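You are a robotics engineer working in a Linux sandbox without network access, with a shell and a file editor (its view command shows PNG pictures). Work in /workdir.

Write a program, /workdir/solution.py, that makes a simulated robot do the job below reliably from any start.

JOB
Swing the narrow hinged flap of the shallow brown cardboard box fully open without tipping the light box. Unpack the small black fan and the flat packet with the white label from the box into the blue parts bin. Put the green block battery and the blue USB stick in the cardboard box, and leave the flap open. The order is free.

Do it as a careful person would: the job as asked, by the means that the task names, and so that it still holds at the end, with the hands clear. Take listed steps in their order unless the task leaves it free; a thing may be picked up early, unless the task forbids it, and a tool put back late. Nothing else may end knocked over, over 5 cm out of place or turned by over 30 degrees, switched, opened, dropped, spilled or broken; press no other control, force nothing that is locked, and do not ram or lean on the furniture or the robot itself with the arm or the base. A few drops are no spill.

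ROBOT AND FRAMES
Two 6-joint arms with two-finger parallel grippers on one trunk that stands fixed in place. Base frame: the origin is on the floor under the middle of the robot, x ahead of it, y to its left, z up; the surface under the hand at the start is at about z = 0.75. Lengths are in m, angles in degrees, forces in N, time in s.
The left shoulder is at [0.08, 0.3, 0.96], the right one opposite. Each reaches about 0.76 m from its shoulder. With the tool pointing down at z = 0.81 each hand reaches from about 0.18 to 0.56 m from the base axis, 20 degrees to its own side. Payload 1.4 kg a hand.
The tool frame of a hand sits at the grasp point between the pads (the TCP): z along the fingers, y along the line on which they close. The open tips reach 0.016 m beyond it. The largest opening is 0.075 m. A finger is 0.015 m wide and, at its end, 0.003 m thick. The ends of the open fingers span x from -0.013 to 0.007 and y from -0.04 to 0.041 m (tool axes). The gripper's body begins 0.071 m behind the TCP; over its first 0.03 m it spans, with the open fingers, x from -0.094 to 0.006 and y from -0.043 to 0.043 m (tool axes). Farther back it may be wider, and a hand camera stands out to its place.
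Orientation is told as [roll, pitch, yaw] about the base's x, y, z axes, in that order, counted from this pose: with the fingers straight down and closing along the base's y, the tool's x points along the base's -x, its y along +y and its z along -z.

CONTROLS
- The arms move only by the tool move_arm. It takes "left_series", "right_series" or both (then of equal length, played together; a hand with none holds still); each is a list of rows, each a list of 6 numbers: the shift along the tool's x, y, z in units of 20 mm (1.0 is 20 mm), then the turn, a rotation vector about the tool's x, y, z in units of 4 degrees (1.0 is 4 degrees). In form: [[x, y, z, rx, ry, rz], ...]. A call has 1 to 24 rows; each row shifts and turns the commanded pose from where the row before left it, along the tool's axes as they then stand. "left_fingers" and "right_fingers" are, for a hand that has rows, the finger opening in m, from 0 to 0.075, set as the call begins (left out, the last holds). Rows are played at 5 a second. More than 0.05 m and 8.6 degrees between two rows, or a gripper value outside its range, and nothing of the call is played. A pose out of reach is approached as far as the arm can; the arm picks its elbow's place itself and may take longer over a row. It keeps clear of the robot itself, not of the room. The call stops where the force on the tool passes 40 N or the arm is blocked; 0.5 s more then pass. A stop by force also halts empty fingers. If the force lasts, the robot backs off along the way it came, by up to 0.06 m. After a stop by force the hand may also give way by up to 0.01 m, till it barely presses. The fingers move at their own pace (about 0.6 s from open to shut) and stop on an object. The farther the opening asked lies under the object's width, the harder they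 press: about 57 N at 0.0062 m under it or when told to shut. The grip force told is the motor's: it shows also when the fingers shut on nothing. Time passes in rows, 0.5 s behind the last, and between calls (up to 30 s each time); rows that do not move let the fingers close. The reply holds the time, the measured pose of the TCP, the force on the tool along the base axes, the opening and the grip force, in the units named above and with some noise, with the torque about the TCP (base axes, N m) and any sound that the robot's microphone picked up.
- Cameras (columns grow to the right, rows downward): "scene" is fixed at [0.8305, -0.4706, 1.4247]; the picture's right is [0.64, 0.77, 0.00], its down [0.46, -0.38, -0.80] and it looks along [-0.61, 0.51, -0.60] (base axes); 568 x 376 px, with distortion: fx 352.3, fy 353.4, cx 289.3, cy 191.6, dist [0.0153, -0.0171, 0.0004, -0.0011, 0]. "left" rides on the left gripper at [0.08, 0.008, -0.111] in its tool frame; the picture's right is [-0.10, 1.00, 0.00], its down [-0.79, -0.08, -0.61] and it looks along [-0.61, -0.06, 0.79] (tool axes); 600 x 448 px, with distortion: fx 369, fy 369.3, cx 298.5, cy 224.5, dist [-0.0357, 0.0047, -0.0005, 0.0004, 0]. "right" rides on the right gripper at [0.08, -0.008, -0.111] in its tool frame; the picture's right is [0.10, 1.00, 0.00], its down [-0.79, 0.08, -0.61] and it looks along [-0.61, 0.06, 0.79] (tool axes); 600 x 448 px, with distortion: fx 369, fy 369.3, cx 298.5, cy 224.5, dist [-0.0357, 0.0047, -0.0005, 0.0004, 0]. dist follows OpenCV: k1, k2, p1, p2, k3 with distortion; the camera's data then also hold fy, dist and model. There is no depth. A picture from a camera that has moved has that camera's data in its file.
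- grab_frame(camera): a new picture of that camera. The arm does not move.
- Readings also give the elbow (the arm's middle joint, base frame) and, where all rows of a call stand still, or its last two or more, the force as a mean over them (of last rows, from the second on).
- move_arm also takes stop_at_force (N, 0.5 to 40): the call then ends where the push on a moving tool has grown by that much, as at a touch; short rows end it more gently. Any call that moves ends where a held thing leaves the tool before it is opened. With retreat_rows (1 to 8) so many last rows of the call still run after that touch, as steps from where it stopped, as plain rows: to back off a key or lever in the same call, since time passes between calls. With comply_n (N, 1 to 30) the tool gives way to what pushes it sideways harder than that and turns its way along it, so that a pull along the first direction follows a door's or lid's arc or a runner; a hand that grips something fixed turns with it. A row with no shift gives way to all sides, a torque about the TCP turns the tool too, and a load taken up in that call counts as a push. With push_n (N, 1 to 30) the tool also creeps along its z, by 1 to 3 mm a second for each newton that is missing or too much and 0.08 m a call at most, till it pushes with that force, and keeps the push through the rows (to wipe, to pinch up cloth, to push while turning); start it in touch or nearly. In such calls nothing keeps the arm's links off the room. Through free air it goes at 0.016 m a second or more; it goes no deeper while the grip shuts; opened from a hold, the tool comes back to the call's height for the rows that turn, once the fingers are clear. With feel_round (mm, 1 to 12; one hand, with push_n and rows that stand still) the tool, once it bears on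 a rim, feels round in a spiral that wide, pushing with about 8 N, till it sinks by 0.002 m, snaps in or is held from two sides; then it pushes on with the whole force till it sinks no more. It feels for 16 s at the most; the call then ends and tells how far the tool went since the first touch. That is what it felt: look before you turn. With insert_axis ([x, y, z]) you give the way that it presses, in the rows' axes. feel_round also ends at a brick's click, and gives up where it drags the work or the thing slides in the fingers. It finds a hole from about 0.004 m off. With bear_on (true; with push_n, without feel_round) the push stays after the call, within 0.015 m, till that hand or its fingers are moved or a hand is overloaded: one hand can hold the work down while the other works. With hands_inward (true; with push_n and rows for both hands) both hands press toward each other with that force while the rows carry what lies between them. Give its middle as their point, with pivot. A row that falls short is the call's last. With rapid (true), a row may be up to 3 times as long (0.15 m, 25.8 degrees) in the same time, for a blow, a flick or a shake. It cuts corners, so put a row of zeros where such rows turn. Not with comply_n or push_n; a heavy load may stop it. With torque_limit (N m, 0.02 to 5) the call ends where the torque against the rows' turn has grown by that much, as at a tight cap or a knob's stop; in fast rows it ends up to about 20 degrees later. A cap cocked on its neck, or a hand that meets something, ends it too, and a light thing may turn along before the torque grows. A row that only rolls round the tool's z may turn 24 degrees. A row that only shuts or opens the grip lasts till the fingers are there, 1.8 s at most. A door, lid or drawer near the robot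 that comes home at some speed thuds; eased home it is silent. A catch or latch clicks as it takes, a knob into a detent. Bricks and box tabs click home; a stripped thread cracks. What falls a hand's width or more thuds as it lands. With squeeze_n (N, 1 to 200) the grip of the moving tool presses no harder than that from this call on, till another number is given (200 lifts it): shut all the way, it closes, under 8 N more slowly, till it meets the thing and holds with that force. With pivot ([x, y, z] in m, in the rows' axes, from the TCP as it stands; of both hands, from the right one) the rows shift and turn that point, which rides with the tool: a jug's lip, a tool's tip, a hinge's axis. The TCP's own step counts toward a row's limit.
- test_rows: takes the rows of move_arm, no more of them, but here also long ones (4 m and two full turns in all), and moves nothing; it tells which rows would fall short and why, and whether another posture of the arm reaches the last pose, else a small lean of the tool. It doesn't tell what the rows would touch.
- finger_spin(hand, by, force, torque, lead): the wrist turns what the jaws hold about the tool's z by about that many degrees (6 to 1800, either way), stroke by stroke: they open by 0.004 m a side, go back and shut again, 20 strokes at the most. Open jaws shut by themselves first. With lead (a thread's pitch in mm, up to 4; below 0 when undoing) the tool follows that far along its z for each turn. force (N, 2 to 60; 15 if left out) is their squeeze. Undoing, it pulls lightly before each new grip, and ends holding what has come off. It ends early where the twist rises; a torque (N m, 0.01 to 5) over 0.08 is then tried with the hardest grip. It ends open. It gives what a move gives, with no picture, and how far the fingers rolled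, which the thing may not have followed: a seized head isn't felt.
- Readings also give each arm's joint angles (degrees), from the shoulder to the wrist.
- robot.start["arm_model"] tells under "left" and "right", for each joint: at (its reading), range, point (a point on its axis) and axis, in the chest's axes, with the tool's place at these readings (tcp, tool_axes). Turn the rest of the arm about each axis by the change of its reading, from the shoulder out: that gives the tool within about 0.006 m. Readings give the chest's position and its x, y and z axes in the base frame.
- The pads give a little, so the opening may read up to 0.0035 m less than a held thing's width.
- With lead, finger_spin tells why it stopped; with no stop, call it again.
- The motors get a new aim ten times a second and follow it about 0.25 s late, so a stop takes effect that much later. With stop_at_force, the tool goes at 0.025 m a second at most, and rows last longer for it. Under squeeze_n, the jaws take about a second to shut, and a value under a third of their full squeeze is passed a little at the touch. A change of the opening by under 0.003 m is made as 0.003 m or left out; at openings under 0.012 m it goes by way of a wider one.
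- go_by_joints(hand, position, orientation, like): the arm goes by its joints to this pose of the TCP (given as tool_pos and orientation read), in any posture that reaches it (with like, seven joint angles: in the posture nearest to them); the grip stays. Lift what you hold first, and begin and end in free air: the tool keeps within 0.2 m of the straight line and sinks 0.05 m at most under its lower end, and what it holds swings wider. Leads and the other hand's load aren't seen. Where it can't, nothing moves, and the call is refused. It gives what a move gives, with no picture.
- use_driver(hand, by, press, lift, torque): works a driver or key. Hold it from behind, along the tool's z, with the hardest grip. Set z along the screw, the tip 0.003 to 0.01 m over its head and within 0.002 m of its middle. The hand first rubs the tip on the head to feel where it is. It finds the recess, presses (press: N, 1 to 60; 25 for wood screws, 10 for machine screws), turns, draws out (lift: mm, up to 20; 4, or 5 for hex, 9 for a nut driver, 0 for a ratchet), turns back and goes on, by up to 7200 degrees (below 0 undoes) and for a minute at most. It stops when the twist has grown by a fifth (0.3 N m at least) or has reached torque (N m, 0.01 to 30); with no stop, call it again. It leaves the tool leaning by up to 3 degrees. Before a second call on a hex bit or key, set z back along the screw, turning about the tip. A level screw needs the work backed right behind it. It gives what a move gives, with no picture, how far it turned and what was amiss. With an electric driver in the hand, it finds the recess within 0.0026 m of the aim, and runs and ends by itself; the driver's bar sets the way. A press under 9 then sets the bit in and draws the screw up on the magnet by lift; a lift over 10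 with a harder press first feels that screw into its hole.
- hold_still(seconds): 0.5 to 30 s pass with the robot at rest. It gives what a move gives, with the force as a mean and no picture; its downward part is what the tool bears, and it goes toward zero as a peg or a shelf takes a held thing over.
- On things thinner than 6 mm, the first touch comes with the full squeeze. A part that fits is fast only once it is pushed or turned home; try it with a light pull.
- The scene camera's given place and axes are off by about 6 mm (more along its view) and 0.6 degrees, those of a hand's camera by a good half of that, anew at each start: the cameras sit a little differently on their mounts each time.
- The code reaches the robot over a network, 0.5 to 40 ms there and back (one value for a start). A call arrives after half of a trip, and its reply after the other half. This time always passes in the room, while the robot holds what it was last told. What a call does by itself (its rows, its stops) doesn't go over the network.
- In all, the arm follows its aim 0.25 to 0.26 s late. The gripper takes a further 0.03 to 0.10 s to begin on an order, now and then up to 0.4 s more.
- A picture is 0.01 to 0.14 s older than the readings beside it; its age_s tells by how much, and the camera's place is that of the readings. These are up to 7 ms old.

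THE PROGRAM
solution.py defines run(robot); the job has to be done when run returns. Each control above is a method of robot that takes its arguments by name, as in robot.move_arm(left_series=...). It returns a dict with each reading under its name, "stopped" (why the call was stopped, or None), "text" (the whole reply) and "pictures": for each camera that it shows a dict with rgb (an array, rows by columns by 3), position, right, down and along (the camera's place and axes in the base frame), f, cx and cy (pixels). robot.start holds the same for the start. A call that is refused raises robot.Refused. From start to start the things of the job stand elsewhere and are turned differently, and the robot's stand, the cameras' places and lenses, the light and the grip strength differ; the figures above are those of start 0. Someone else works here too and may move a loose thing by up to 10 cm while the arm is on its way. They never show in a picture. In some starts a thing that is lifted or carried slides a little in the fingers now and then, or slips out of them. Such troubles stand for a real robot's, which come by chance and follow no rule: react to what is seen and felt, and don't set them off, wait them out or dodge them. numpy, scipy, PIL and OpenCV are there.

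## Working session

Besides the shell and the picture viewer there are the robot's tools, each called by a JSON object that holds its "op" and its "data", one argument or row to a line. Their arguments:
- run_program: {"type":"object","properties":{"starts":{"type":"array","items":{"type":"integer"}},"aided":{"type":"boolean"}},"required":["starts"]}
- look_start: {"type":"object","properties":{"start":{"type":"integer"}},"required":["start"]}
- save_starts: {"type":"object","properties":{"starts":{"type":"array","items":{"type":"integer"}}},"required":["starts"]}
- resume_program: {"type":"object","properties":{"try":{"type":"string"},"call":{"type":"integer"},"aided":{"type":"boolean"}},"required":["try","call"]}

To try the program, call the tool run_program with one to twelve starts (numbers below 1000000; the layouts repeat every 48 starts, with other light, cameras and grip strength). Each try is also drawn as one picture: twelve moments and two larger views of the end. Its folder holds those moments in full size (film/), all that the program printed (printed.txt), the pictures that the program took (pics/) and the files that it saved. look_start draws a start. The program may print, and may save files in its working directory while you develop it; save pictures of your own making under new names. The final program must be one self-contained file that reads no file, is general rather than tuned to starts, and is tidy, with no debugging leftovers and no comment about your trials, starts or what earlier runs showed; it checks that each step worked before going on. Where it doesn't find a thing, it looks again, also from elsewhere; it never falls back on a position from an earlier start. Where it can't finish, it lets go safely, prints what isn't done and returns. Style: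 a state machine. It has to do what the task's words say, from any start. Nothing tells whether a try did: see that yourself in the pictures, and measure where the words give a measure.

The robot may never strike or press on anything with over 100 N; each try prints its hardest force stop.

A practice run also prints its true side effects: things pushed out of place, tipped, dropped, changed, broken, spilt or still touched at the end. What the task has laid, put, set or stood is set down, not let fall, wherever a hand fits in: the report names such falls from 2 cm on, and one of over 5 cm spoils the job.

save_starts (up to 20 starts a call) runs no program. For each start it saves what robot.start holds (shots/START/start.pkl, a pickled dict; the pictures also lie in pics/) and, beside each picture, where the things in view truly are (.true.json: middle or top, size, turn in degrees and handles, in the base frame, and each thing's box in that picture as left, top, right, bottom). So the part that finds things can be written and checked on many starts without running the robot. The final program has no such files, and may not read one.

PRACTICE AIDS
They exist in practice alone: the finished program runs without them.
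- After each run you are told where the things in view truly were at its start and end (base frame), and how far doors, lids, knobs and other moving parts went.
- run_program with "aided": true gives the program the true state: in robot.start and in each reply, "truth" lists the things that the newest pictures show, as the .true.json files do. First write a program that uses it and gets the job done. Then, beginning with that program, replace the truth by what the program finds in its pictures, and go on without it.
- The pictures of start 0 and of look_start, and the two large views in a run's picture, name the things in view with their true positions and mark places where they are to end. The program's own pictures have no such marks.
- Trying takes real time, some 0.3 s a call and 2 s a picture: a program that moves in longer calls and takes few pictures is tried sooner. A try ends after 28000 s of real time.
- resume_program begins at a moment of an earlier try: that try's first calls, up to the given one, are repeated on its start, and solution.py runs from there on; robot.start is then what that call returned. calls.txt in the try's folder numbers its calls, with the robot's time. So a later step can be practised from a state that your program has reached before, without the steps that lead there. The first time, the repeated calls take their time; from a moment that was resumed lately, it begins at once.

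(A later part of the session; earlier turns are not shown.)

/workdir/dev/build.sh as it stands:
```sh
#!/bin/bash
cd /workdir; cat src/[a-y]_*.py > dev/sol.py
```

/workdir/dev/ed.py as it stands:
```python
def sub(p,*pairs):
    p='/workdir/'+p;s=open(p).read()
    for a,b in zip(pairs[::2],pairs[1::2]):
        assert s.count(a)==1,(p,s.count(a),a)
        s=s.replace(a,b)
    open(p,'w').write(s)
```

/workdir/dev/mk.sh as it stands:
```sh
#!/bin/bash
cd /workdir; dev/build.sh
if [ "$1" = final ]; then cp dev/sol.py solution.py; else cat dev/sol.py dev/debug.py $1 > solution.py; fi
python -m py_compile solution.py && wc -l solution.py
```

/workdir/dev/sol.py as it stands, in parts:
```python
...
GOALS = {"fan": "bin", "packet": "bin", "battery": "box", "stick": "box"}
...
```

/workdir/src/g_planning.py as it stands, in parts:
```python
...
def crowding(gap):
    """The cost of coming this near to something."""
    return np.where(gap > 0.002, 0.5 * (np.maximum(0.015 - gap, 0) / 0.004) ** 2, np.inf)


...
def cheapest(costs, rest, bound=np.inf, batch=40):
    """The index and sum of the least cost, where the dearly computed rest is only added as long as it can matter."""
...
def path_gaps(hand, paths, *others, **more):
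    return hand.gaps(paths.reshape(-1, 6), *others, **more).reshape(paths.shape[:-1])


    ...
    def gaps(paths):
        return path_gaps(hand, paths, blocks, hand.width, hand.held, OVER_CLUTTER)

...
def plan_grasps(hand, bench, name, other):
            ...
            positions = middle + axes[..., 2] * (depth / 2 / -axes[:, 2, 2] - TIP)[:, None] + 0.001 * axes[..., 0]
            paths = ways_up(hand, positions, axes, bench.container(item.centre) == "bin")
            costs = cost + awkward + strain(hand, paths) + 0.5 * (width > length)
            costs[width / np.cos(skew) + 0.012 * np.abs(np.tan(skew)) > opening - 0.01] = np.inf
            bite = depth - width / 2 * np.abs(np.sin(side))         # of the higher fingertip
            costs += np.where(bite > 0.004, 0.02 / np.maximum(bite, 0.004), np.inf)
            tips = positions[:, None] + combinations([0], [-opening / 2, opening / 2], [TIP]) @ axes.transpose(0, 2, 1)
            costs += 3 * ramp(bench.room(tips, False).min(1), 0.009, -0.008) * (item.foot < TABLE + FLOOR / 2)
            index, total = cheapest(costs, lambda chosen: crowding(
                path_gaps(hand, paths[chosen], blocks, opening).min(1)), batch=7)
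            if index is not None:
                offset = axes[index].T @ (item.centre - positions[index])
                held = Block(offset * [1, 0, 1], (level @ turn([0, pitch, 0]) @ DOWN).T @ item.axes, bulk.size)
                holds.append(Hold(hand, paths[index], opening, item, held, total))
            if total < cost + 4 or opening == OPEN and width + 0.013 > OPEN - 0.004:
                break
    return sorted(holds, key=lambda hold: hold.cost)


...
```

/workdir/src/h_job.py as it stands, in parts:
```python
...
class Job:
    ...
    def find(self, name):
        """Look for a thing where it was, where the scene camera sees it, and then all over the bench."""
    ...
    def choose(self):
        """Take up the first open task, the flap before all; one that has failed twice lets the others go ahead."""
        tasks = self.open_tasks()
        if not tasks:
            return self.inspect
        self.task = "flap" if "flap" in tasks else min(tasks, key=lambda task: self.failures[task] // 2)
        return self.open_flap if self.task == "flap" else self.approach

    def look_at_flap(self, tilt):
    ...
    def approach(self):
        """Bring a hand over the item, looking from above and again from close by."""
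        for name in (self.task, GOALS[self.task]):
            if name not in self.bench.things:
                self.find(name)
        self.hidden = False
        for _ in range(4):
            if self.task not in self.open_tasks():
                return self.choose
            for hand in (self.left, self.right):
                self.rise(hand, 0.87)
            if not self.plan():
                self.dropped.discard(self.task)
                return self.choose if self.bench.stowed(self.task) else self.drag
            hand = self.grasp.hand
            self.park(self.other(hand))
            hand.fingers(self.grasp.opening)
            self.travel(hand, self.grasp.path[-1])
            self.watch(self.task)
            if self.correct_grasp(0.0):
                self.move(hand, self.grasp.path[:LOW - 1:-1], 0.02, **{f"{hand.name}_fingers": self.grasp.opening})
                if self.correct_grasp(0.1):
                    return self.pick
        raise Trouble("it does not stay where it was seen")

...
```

View /workdir/runs/022_start38/film.png

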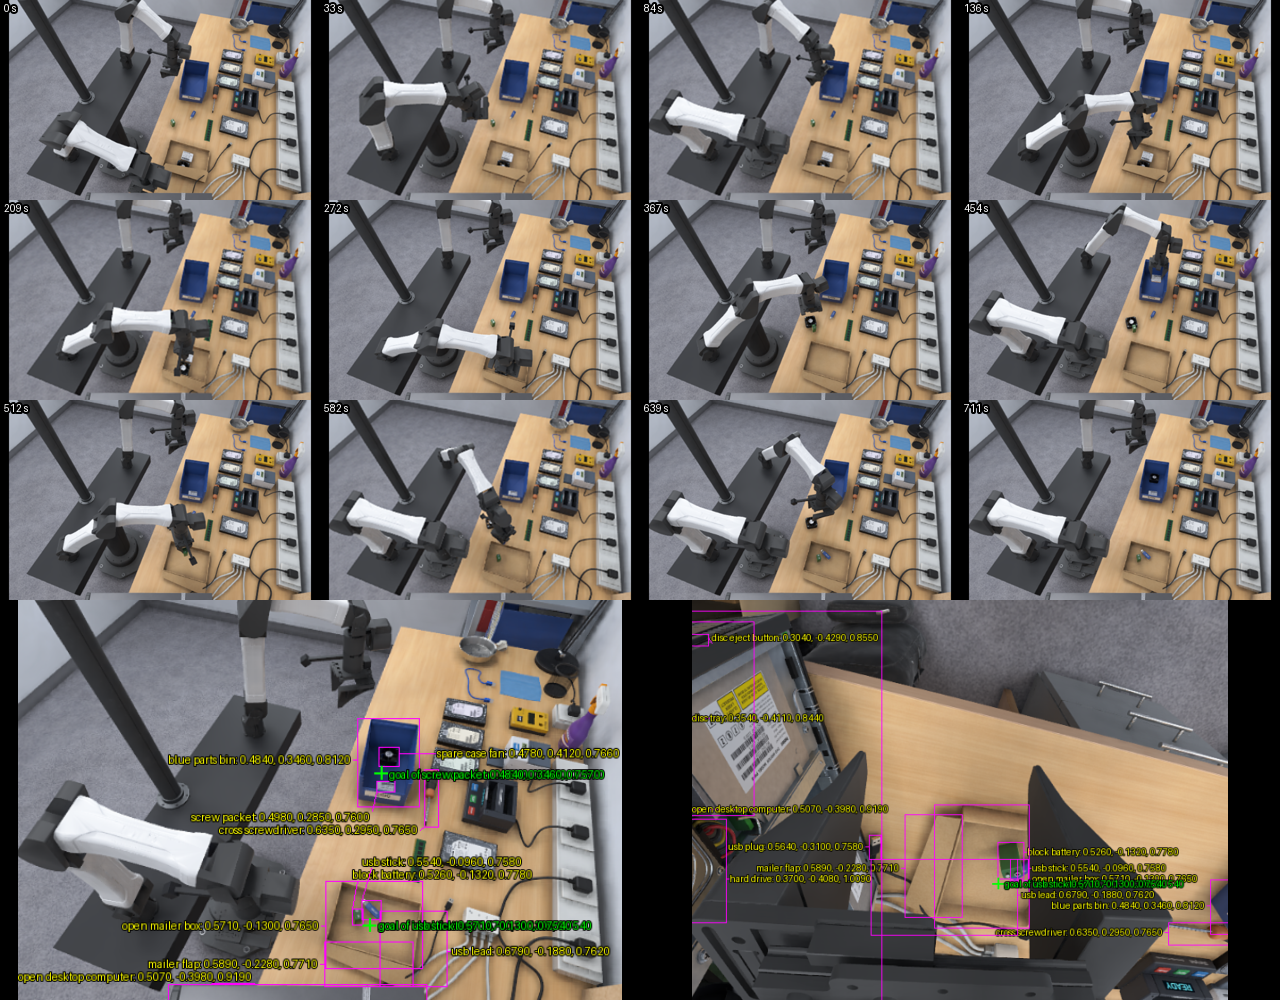

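```bash
cd /workdir && sed -n 160,190p runs/022_start38/log.txt | cut -c1-170; cat dev/rundbg.py; cat dev/mont.py
```

```text
 260/463 #93   plan right -> None cost 3.1 lean 10 roll 103 open 75 cpu 3.1
 264/468 #94     play r 2 [562 -156 925] miss [-1.5 -0.1 -5.4] w75.0 F [2 1 -1] {'right_fingers': 0.075}
 268/476 #95     play r 17 [524 -132 890] miss [-0.6 -2.0 -1.7] w75.0 F [-13 -3 -3] 
 272/483 #96     play r 17 [570 -109 881] miss [0.3 -1.9 -0.6] w75.0 F [-1 1 1] 
 272/485 #97     view 31 scene
 272/485 #97   see battery [31] 0.31 [448 44 772] yaw 98 [26 18 45] err [7 -3 -2] moved [6 -15]
 272/486 #97   stay battery [31] 0.38 [442 62 763] yaw 112 [45 18 26] err [1 15 -11] moved [-0 3]
 272/486 #97   see bin [31] 0.87 [480 361 812] yaw 98 [235 148 125] err [-4 15 0] moved [0 1]
 272/487 #97   see box [31] 0.17 [625 -87 765] yaw -9 [210 155 30] err [57 40 0] moved [57 25]
 272/488 #97   stay box [31] 0.03 [569 -112 765] yaw 6 [210 155 30] err [1 15 0] moved [1 0]
 272/489 #97   see stick [31] 0.29 [536 168 754] yaw 82 [44 18 9] err [2 24 0] moved [2 3]
 272/496 #98     view 32 right
 272/496 #98   see packet [32] 0.95 [574 -94 760] yaw 1 [55 45 12] err [7 13 0] moved [4 -3]
 279/503 #99     play r 9 [574 -107 814] miss [-0.6 -0.3 1.5] w75.0 F [3 1 2] {'right_fingers': 0.075}
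 279/505 #100     view 33 right
 279/505 #100   see packet [33] 0.94 [573 -91 760] yaw 0 [55 45 12] err [6 16 0] moved [-2 3]
 279/506 #100 PICK packet
 282/512 #101     play r 10 [574 -91 784] miss [1.1 0.7 -0.9] w75.0 F [5 0 1] 
 285/516 #102     play r 9 [571 -92 773] miss [-1.8 -0.2 0.8] w74.9 F [0 -0 3] 
 286/520 #103     play r 2 [572 -91 773] miss [-0.8 0.3 0.6] w57.2 F [-2 -1 2] {'right_fingers': 0.0, 'squeeze_n': 30}
 289/528 #104     play r 12 [572 -105 871] miss [-1.0 1.1 -10.5] w57.2 F [-4 -1 -2] 
 289/528 #104 CARRY packet
 292/535 #105     play r 11 [407 106 871] miss [-0.8 -0.5 -4.8] w57.2 F [6 5 -0] 
 292/536 #106     view 34 scene
 292/537 #106   see battery [34] 0.22 [397 34 772] yaw 29 [26 18 45] err [-44 -13 -2] moved [-46 -26]
 292/537 #106   stay battery [34] 0.16 [442 57 772] yaw 16 [26 18 45] err [1 10 -2] moved [-1 -2]
 292/538 #106   see bin [34] 0.63 [481 362 812] yaw 99 [235 148 125] err [-3 16 0] moved [1 2]
 292/539 #106   see box [34] 0.73 [571 -116 765] yaw 4 [210 155 30] err [3 13 0] moved [3 -4]
 292/539 #106   see stick [34] 0.61 [536 167 754] yaw 82 [44 18 9] err [2 23 0] moved [1 1]
 292/545 #107     view 35 right
 292/545 #107   release cost 3.9 [400 120 756]
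import sys,pickle,types
sys.path.insert(0,'/workdir/dev')
from sol import *
from mont import mont
def load(run):
    d=pickle.load(open('/workdir/runs/%s/dbg.pkl'%run,'rb'));V=[]
    for x in d['views']:
        v=View.__new__(View);v.__dict__.update(x);v.rgb=cv2.imdecode(x['png'],1);v.usable=np.unpackbits(x['usable'])[:v.shape[0]*v.shape[1]].reshape(v.shape)>0
        v.log=np.log(cv2.GaussianBlur(v.rgb.astype(np.float32),(0,0),0.7)+6);v.features=None;v.maps={};V.append(v)
    d['views']=V;d['things']={k:Block(**b) for k,b in d['things'].items()}
    return types.SimpleNamespace(**d)
def bgr(v): return np.ascontiguousarray(v.rgb[...,::-1])
def draw(im,v,b,c=(0,0,255)):
    p=v.project(b.corners())
    for i in range(8):
        for k in (1,2,4):
            if not i&k: cv2.line(im,tuple(np.int32(np.clip(p[i],-3000,3000)*16)),tuple(np.int32(np.clip(p[i|k],-3000,3000)*16)),c,1,16,4)
    return im
def top(v,c,half=(0.2,0.2),step=0.0008,h=TABLE+0.01):
    g=Grid(np.array(c[:2])-half,np.array(c[:2])+half,step);return np.ascontiguousarray(g.warp(v,bgr(v),h)[::-1])
if __name__=='__main__':
    d=load(sys.argv[1]);n=list(map(int,sys.argv[2:]));mont([bgr(d.views[k]) for k in n],'/workdir/v/a.png',3 if len(n)!=4 else 2,1,n)
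import sys,cv2,numpy as np
def mont(files,out,cols,scale=1.0,labels=None):
    ims=[cv2.imread(f) if isinstance(f,str) else f for f in files]
    h=max(i.shape[0] for i in ims);w=max(i.shape[1] for i in ims)
    rows=(len(ims)+cols-1)//cols
    M=np.zeros((rows*h,cols*w,3),np.uint8)
    for k,i in enumerate(ims):
        i=i.copy()
        l=labels[k] if labels else (files[k][-40:] if isinstance(files[k],str) else '')
        cv2.putText(i,str(l),(3,14),0,0.5,(0,255,255),1)
        M[k//cols*h:k//cols*h+i.shape[0],k%cols*w:k%cols*w+i.shape[1]]=i
    if scale!=1: M=cv2.resize(M,None,fx=scale,fy=scale,interpolation=cv2.INTER_AREA if scale<1 else cv2.INTER_CUBIC)
    cv2.imwrite(out,M)
if __name__=='__main__':
    mont(sys.argv[4:],sys.argv[1],int(sys.argv[2]),float(sys.argv[3]))
```

```bash
cd /workdir && export OMP_NUM_THREADS=1 && python dev/rundbg.py 022_start38 30 32 33 35 36 37
```

```text
(no output)
```

View /workdir/v/a.png

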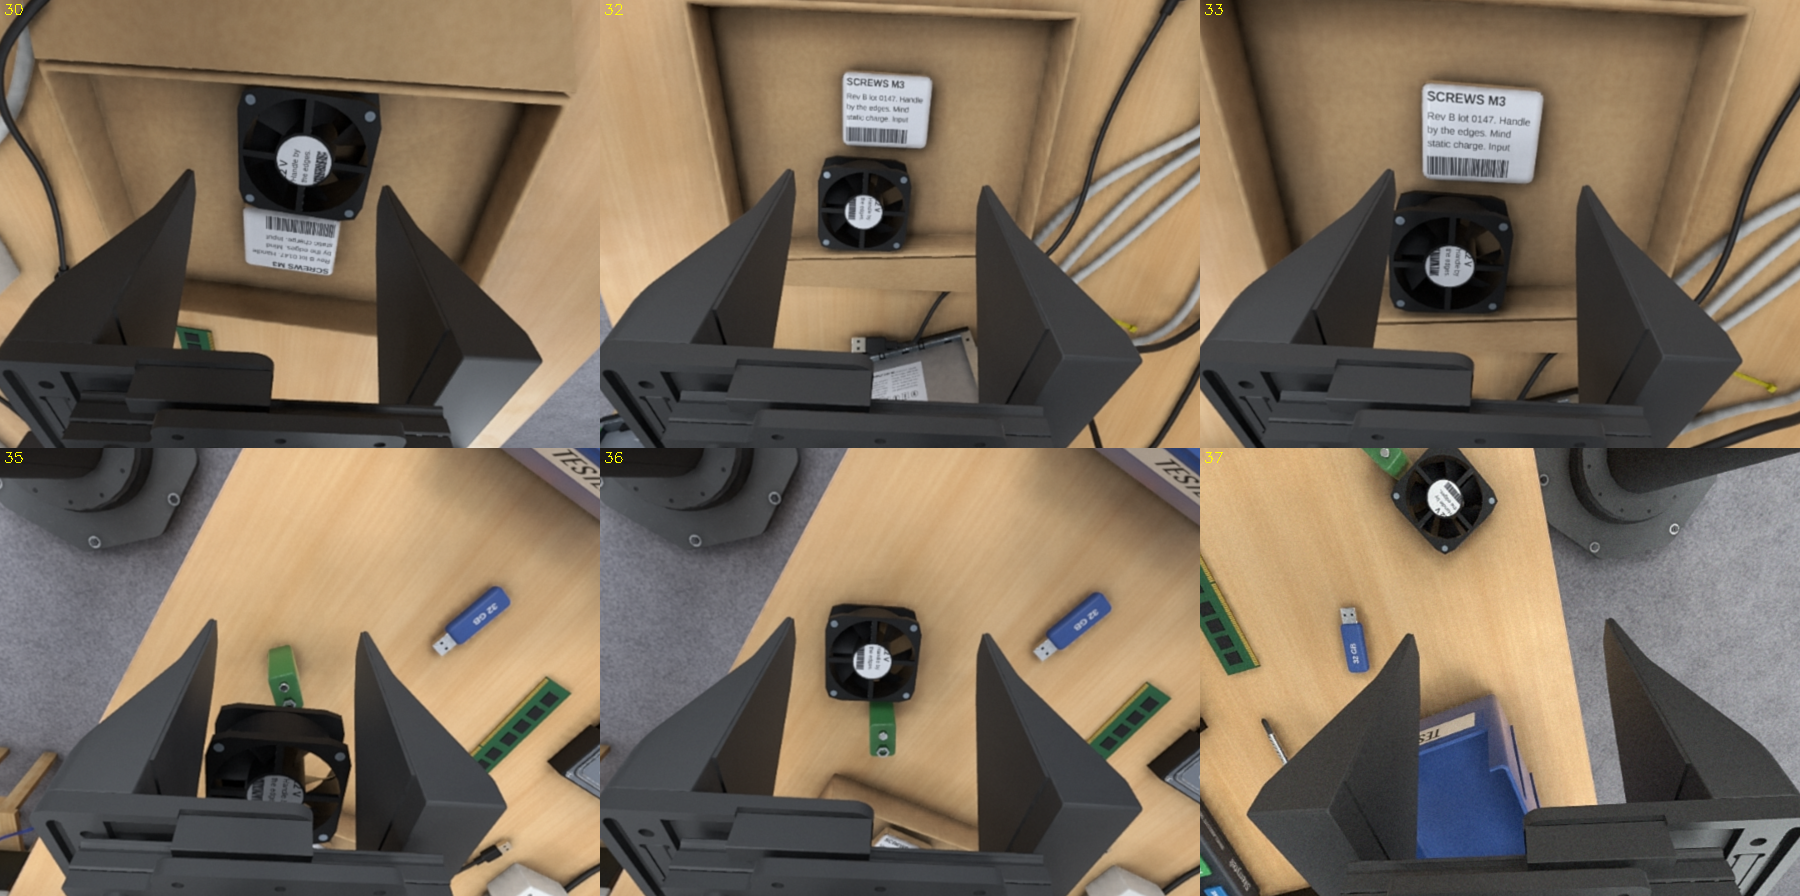

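```bash
cd /workdir && export OMP_NUM_THREADS=1 && python - <<'E'
import sys; sys.path.insert(0,'dev')
from ed import sub
sub('src/h_job.py', '''        self.task = "flap" if "flap" in tasks else min(tasks, key=lambda task: self.failures[task] // 2)
        return self.open_flap if self.task == "flap" else self.approach
''', '''        if "flap" in tasks:
            self.task = "flap"
            return self.open_flap
        self.task = min(tasks, key=lambda name: (name in self.bench.things, self.failures[name] // 2))
        return self.approach if self.task in self.bench.things else self.seek

    def seek(self):
        """Nothing is taken up while an item is unaccounted for, since it may lie in the way."""
        self.find(self.task)
        return self.choose
''',
'''        for name in (self.task, GOALS[self.task]):
            if name not in self.bench.things:
                self.find(name)
        self.hidden = False
''', '''        if GOALS[self.task] not in self.bench.things:
            self.find(GOALS[self.task])
        self.hidden = False
''')
sub('src/g_planning.py', '''            index, total = cheapest(costs, lambda chosen: crowding(
                path_gaps(hand, paths[chosen], blocks, opening).min(1)), batch=7)
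''', '''            index, total = cheapest(costs, lambda chosen: crowding(np.minimum(      # open on the way, and shut
                path_gaps(hand, paths[chosen], blocks, opening).min(1), hand.gaps(paths[chosen, 0], blocks, width))),
                batch=7)
''')
E
grep -n "self.approach" src/h_job.py
```

```text
241:        return self.approach if self.task in self.bench.things else self.seek
398:        return self.approach
465:        return self.approach
```

```bash
cd /workdir && export OMP_NUM_THREADS=1 && python - <<'E'
import sys; sys.path.insert(0,'dev')
from ed import sub
sub('src/g_planning.py', '''            index, total = cheapest(costs, lambda chosen: crowding(np.minimum(      # open on the way, and shut
                path_gaps(hand, paths[chosen], blocks, opening).min(1), hand.gaps(paths[chosen, 0], blocks, width))),
                batch=7)
''', '''
            def crowded(chosen):
                shut = hand.gaps(paths[chosen, 0], blocks, width)       # they must not catch a neighbour
                return crowding(np.minimum(path_gaps(hand, paths[chosen], blocks, opening).min(1), shut))

            index, total = cheapest(costs, crowded, batch=7)
''')
E
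cp dev/sol.py /tmp/sol_old.py; cat dev/plantest.py; (python dev/plantest.py 38 3 30 > /tmp/old.txt 2>&1); dev/build.sh; python dev/plantest.py 38 3 30 > /tmp/new.txt 2>&1; cat /tmp/old.txt; echo; cat /tmp/new.txt
```

```text
import sys,types
sys.path.insert(0,'/workdir/dev')
from findtest import *
def setup(s,seed=None):
    st,T=start(s);robot=types.SimpleNamespace(start=st)
    H={h:Hand(robot,h) for h in('left','right')}
    if seed is not None:
        r=np.random.default_rng(seed)
        for h in H.values(): h.zero=r.normal(size=6)*rad([1,0.7,0.7,1.5,1.5,3])
    B=Bench();t=T['open mailer box'];box=B.things['box']=Block.upright(t['centre'],rad(t['yaw']+90),BOX_SIZE);B.mark_backdrop()
    t=T['blue parts bin'];B.things['bin']=Block.upright(t['centre'],rad(t['yaw']+90),BIN_SIZE)
    for k in ITEMS:
        t=T[NAMES[k]];B.things[k]=Block.upright(t['centre'],rad(t['yaw']),ITEMS[k][1][0],t['foot_top_z'][0])
    P=B.grid.points(TABLE);L=box.local(P);L=L@spin(rad(-2))
    bare=(L[...,0]>-0.21)
    for c,sz,yw in(((0.075,0.206),(0.135,0.032),100),((0.07,0.42),(0.204,0.034),94),((0.2,0.3),(0.2,0.6),0)):
        bare&=~Block.upright(c,rad(yw),(*sz,1)).covers(L)
    B.bare=np.float32(2*bare-1);H['right'].heading=box.yaw+rad(8)
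    return st,H,B
def rest(h): return h.rest()
def desc(hold):
    p,R=hold.hand.pose(hold.path[0]);return 'c%.1f lean%.0f roll%.0f'%(hold.cost,np.degrees(np.arccos(-R[2,2])),np.degrees(hold.path[0][5]))
if __name__=='__main__':
  for s in map(int,sys.argv[1:]):
    st,H,B=setup(s,s);rnd=np.random.default_rng(0);o=[];t0=time.time()
    for h in H.values():
        try:
            g0=h.gaps(h.now[None],B.obstacles(),OPEN)[0];p,g=plan_route(h,rest(h),B.obstacles(),rnd);o.append('%s %.0f>%.0f'%(h.name[0],g0*1000,g.min()*1000))
        except Trouble as e: o.append(str(e))
        h.now=rest(h)
    R,L=H['right'],H['left']
    bx=B.things['box']
    def shift():
      if not clear_of_robot(B,[B.things['box']],0.004)[0]:
        R.now=R.aim=R.rest();a,b=plan_shift(R,B,bx,L);g=b.item;cn=HINGE+[0.105,0,0]
        o.append('shift %s %.0f corner %s %s'%((bx.local(g.centre)[:2]*1000).round(),np.degrees(g.yaw-bx.yaw),((bx.local(g.world(cn))-cn)[:2]*1000).round(),desc(a)));B.slide_box(g)
    shift()
    p,c=plan_flap(R,B,L);o.append('flap %.1f x%.2f'%(c,B.things['box'].local(R.pose(p[4])[0])[0] if p is not None else 9));B.flap=FLAP_OPEN;shift()
    print(s,' '.join(o),'%.1fs'%(time.time()-t0))
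    for k in GOALS:
        o=[];t0=time.time()
        for leg in range(2):
            opts=[(plan_transfer(a,B,k,GOALS[k],b),a,b,GOALS[k]) for a,b in((R,L),(L,R))]
            o.append('direct %.1f %.1f'%(opts[0][0][1],opts[1][0][1]))
            if min(x[0][1] for x in opts)>12 and leg==0:
                rel=[(plan_transfer(a,B,k,None,b),a,b,None) for a,b in((R,L),(L,R))];opts+=[((x[0][0],x[0][1]+8),*x[1:]) for x in rel]
            (g,c),a,b,goal=min(opts,key=lambda x:x[0][1])
            if g is None: o.append('FAIL');break
            r=plan_release(a,B,k,g.item.size,g.held,goal,b);B.things[k]=r.item
            o.append('%s[%s]->%s[%s] %s;'%(a.name[0],desc(g),goal,desc(r),(B.things[goal].local(r.item.centre)[:2] if goal else r.item.centre[:2]).round(2)))
            if goal: break
        print('   ',k,' '.join(o),'%.1fs'%(time.time()-t0),flush=True)
38 l 56>57 r -14>-12 flap 6.6 x-0.08 0.7s
    fan direct inf inf r[c1.1 lean0 roll-75]->None[c3.7 lean0 roll-21] [ 0.4  -0.02]; direct inf 3.3 l[c1.0 lean0 roll-103]->bin[c2.3 lean0 roll87] [ 0.06 -0.  ]; 8.2s
    packet direct inf inf r[c2.6 lean0 roll104]->None[c3.7 lean0 roll-108] [ 0.4  -0.02]; direct inf 2.7 l[c2.5 lean10 roll-99]->bin[c0.2 lean10 roll-92] [-0.04 -0.  ]; 6.7s
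    battery direct 1.0 5.1 r[c1.0 lean0 roll78]->box[c0.0 lean0 roll100] [-0.02  0.  ]; 3.0s
    stick direct inf 11.0 l[c5.3 lean20 roll-105]->box[c5.7 lean28 roll40] [-0.06  0.02]; 2.2s
3 l 60>60 r -20>-15 shift [ -5. -35.] 18 corner [14.  1.] c0.0 lean0 roll22 flap 3.5 x0.04 shift [15. 20.] -9 corner [1. 5.] c0.0 lean0 roll4 5.4s
    fan direct 6.2 inf r[c1.0 lean0 roll-65]->bin[c5.2 lean5 roll-36] [-0.06  0.  ]; 2.0s
    packet direct 11.1 inf r[c3.0 lean10 roll-57]->bin[c8.1 lean18 roll57] [0.03 0.02]; 3.0s
    battery direct 1.0 inf r[c1.0 lean0 roll-26]->box[c0.0 lean0 roll21] [0. 0.]; 4.6s
    stick direct 3.0 inf r[c2.7 lean0 roll-17]->box[c0.3 lean0 roll-48] [-0.06 -0.  ]; 1.6s
30 l -5>-4 r 47>49 flap 6.6 x-0.08 0.3s
    fan direct inf inf r[c2.9 lean8 roll-80]->None[c3.2 lean0 roll-106] [0.46 0.04]; direct inf 3.5 l[c1.2 lean0 roll75]->bin[c2.3 lean0 roll42] [-0.06 -0.  ]; 4.7s
    packet direct inf inf r[c7.5 lean20 roll13]->None[c3.2 lean20 roll39] [0.46 0.04]; direct inf 7.3 l[c2.1 lean0 roll-37]->bin[c5.3 lean5 roll-51] [ 0.03 -0.03]; 7.3s
    battery direct 4.5 inf r[c4.5 lean30 roll-3]->box[c0.0 lean30 roll-50] [0. 0.]; 3.8s
    stick direct 14.1 inf l[c3.0 lean0 roll96]->None[c2.4 lean0 roll100] [ 0.48 -0.04]; direct 3.9 inf r[c3.5 lean10 roll1]->box[c0.4 lean10 roll100] [-0.06 -0.  ]; 6.3s

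38 l 56>57 r -14>-12 flap 6.6 x-0.08 0.8s
    fan direct inf inf r[c1.1 lean0 roll-75]->None[c3.7 lean0 roll-21] [ 0.4  -0.02]; direct inf 3.3 l[c1.0 lean0 roll-103]->bin[c2.3 lean0 roll87] [ 0.06 -0.  ]; 7.6s
    packet direct inf inf r[c2.6 lean0 roll104]->None[c3.7 lean0 roll-108] [ 0.4  -0.02]; direct inf 4.6 l[c1.9 lean0 roll67]->bin[c2.7 lean5 roll-97] [-0.06 -0.  ]; 7.5s
    battery direct 1.0 5.1 r[c1.0 lean0 roll78]->box[c0.0 lean0 roll100] [-0.02  0.  ]; 3.2s
    stick direct inf 11.0 l[c5.3 lean20 roll-105]->box[c5.7 lean28 roll40] [-0.06  0.02]; 2.4s
3 l 60>60 r -20>-15 shift [ -5. -35.] 18 corner [14.  1.] c0.0 lean0 roll22 flap 3.5 x0.04 shift [15. 20.] -9 corner [1. 5.] c0.0 lean0 roll4 5.1s
    fan direct 6.2 inf r[c1.0 lean0 roll-65]->bin[c5.2 lean5 roll-36] [-0.06  0.  ]; 2.2s
    packet direct 11.1 inf r[c3.0 lean10 roll-57]->bin[c8.1 lean18 roll57] [0.03 0.02]; 3.2s
    battery direct 1.0 inf r[c1.0 lean0 roll-26]->box[c0.0 lean0 roll21] [0. 0.]; 4.9s
    stick direct 3.0 inf r[c2.7 lean0 roll-17]->box[c0.3 lean0 roll-48] [-0.06 -0.  ]; 1.6s
30 l -5>-4 r 47>49 flap 6.6 x-0.08 0.3s
    fan direct inf inf r[c2.9 lean8 roll-80]->None[c3.2 lean0 roll-106] [0.46 0.04]; direct inf 3.5 l[c1.2 lean0 roll75]->bin[c2.3 lean0 roll42] [-0.06 -0.  ]; 4.6s
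    packet direct inf inf r[c7.5 lean20 roll13]->None[c3.2 lean20 roll39] [0.46 0.04]; direct inf 8.3 l[c4.8 lean0 roll-38]->bin[c3.5 lean0 roll-52] [ 0.03 -0.03]; 6.9s
    battery direct 4.5 inf r[c4.5 lean30 roll-3]->box[c0.0 lean30 roll-50] [0. 0.]; 3.4s
    stick direct 14.1 inf l[c3.0 lean0 roll96]->None[c2.4 lean0 roll100] [ 0.48 -0.04]; direct 3.9 inf r[c3.5 lean10 roll1]->box[c0.4 lean10 roll100] [-0.06 -0.  ]; 5.1s
```

```bash
cd /workdir && dev/mk.sh
```

```text
1965 solution.py
```

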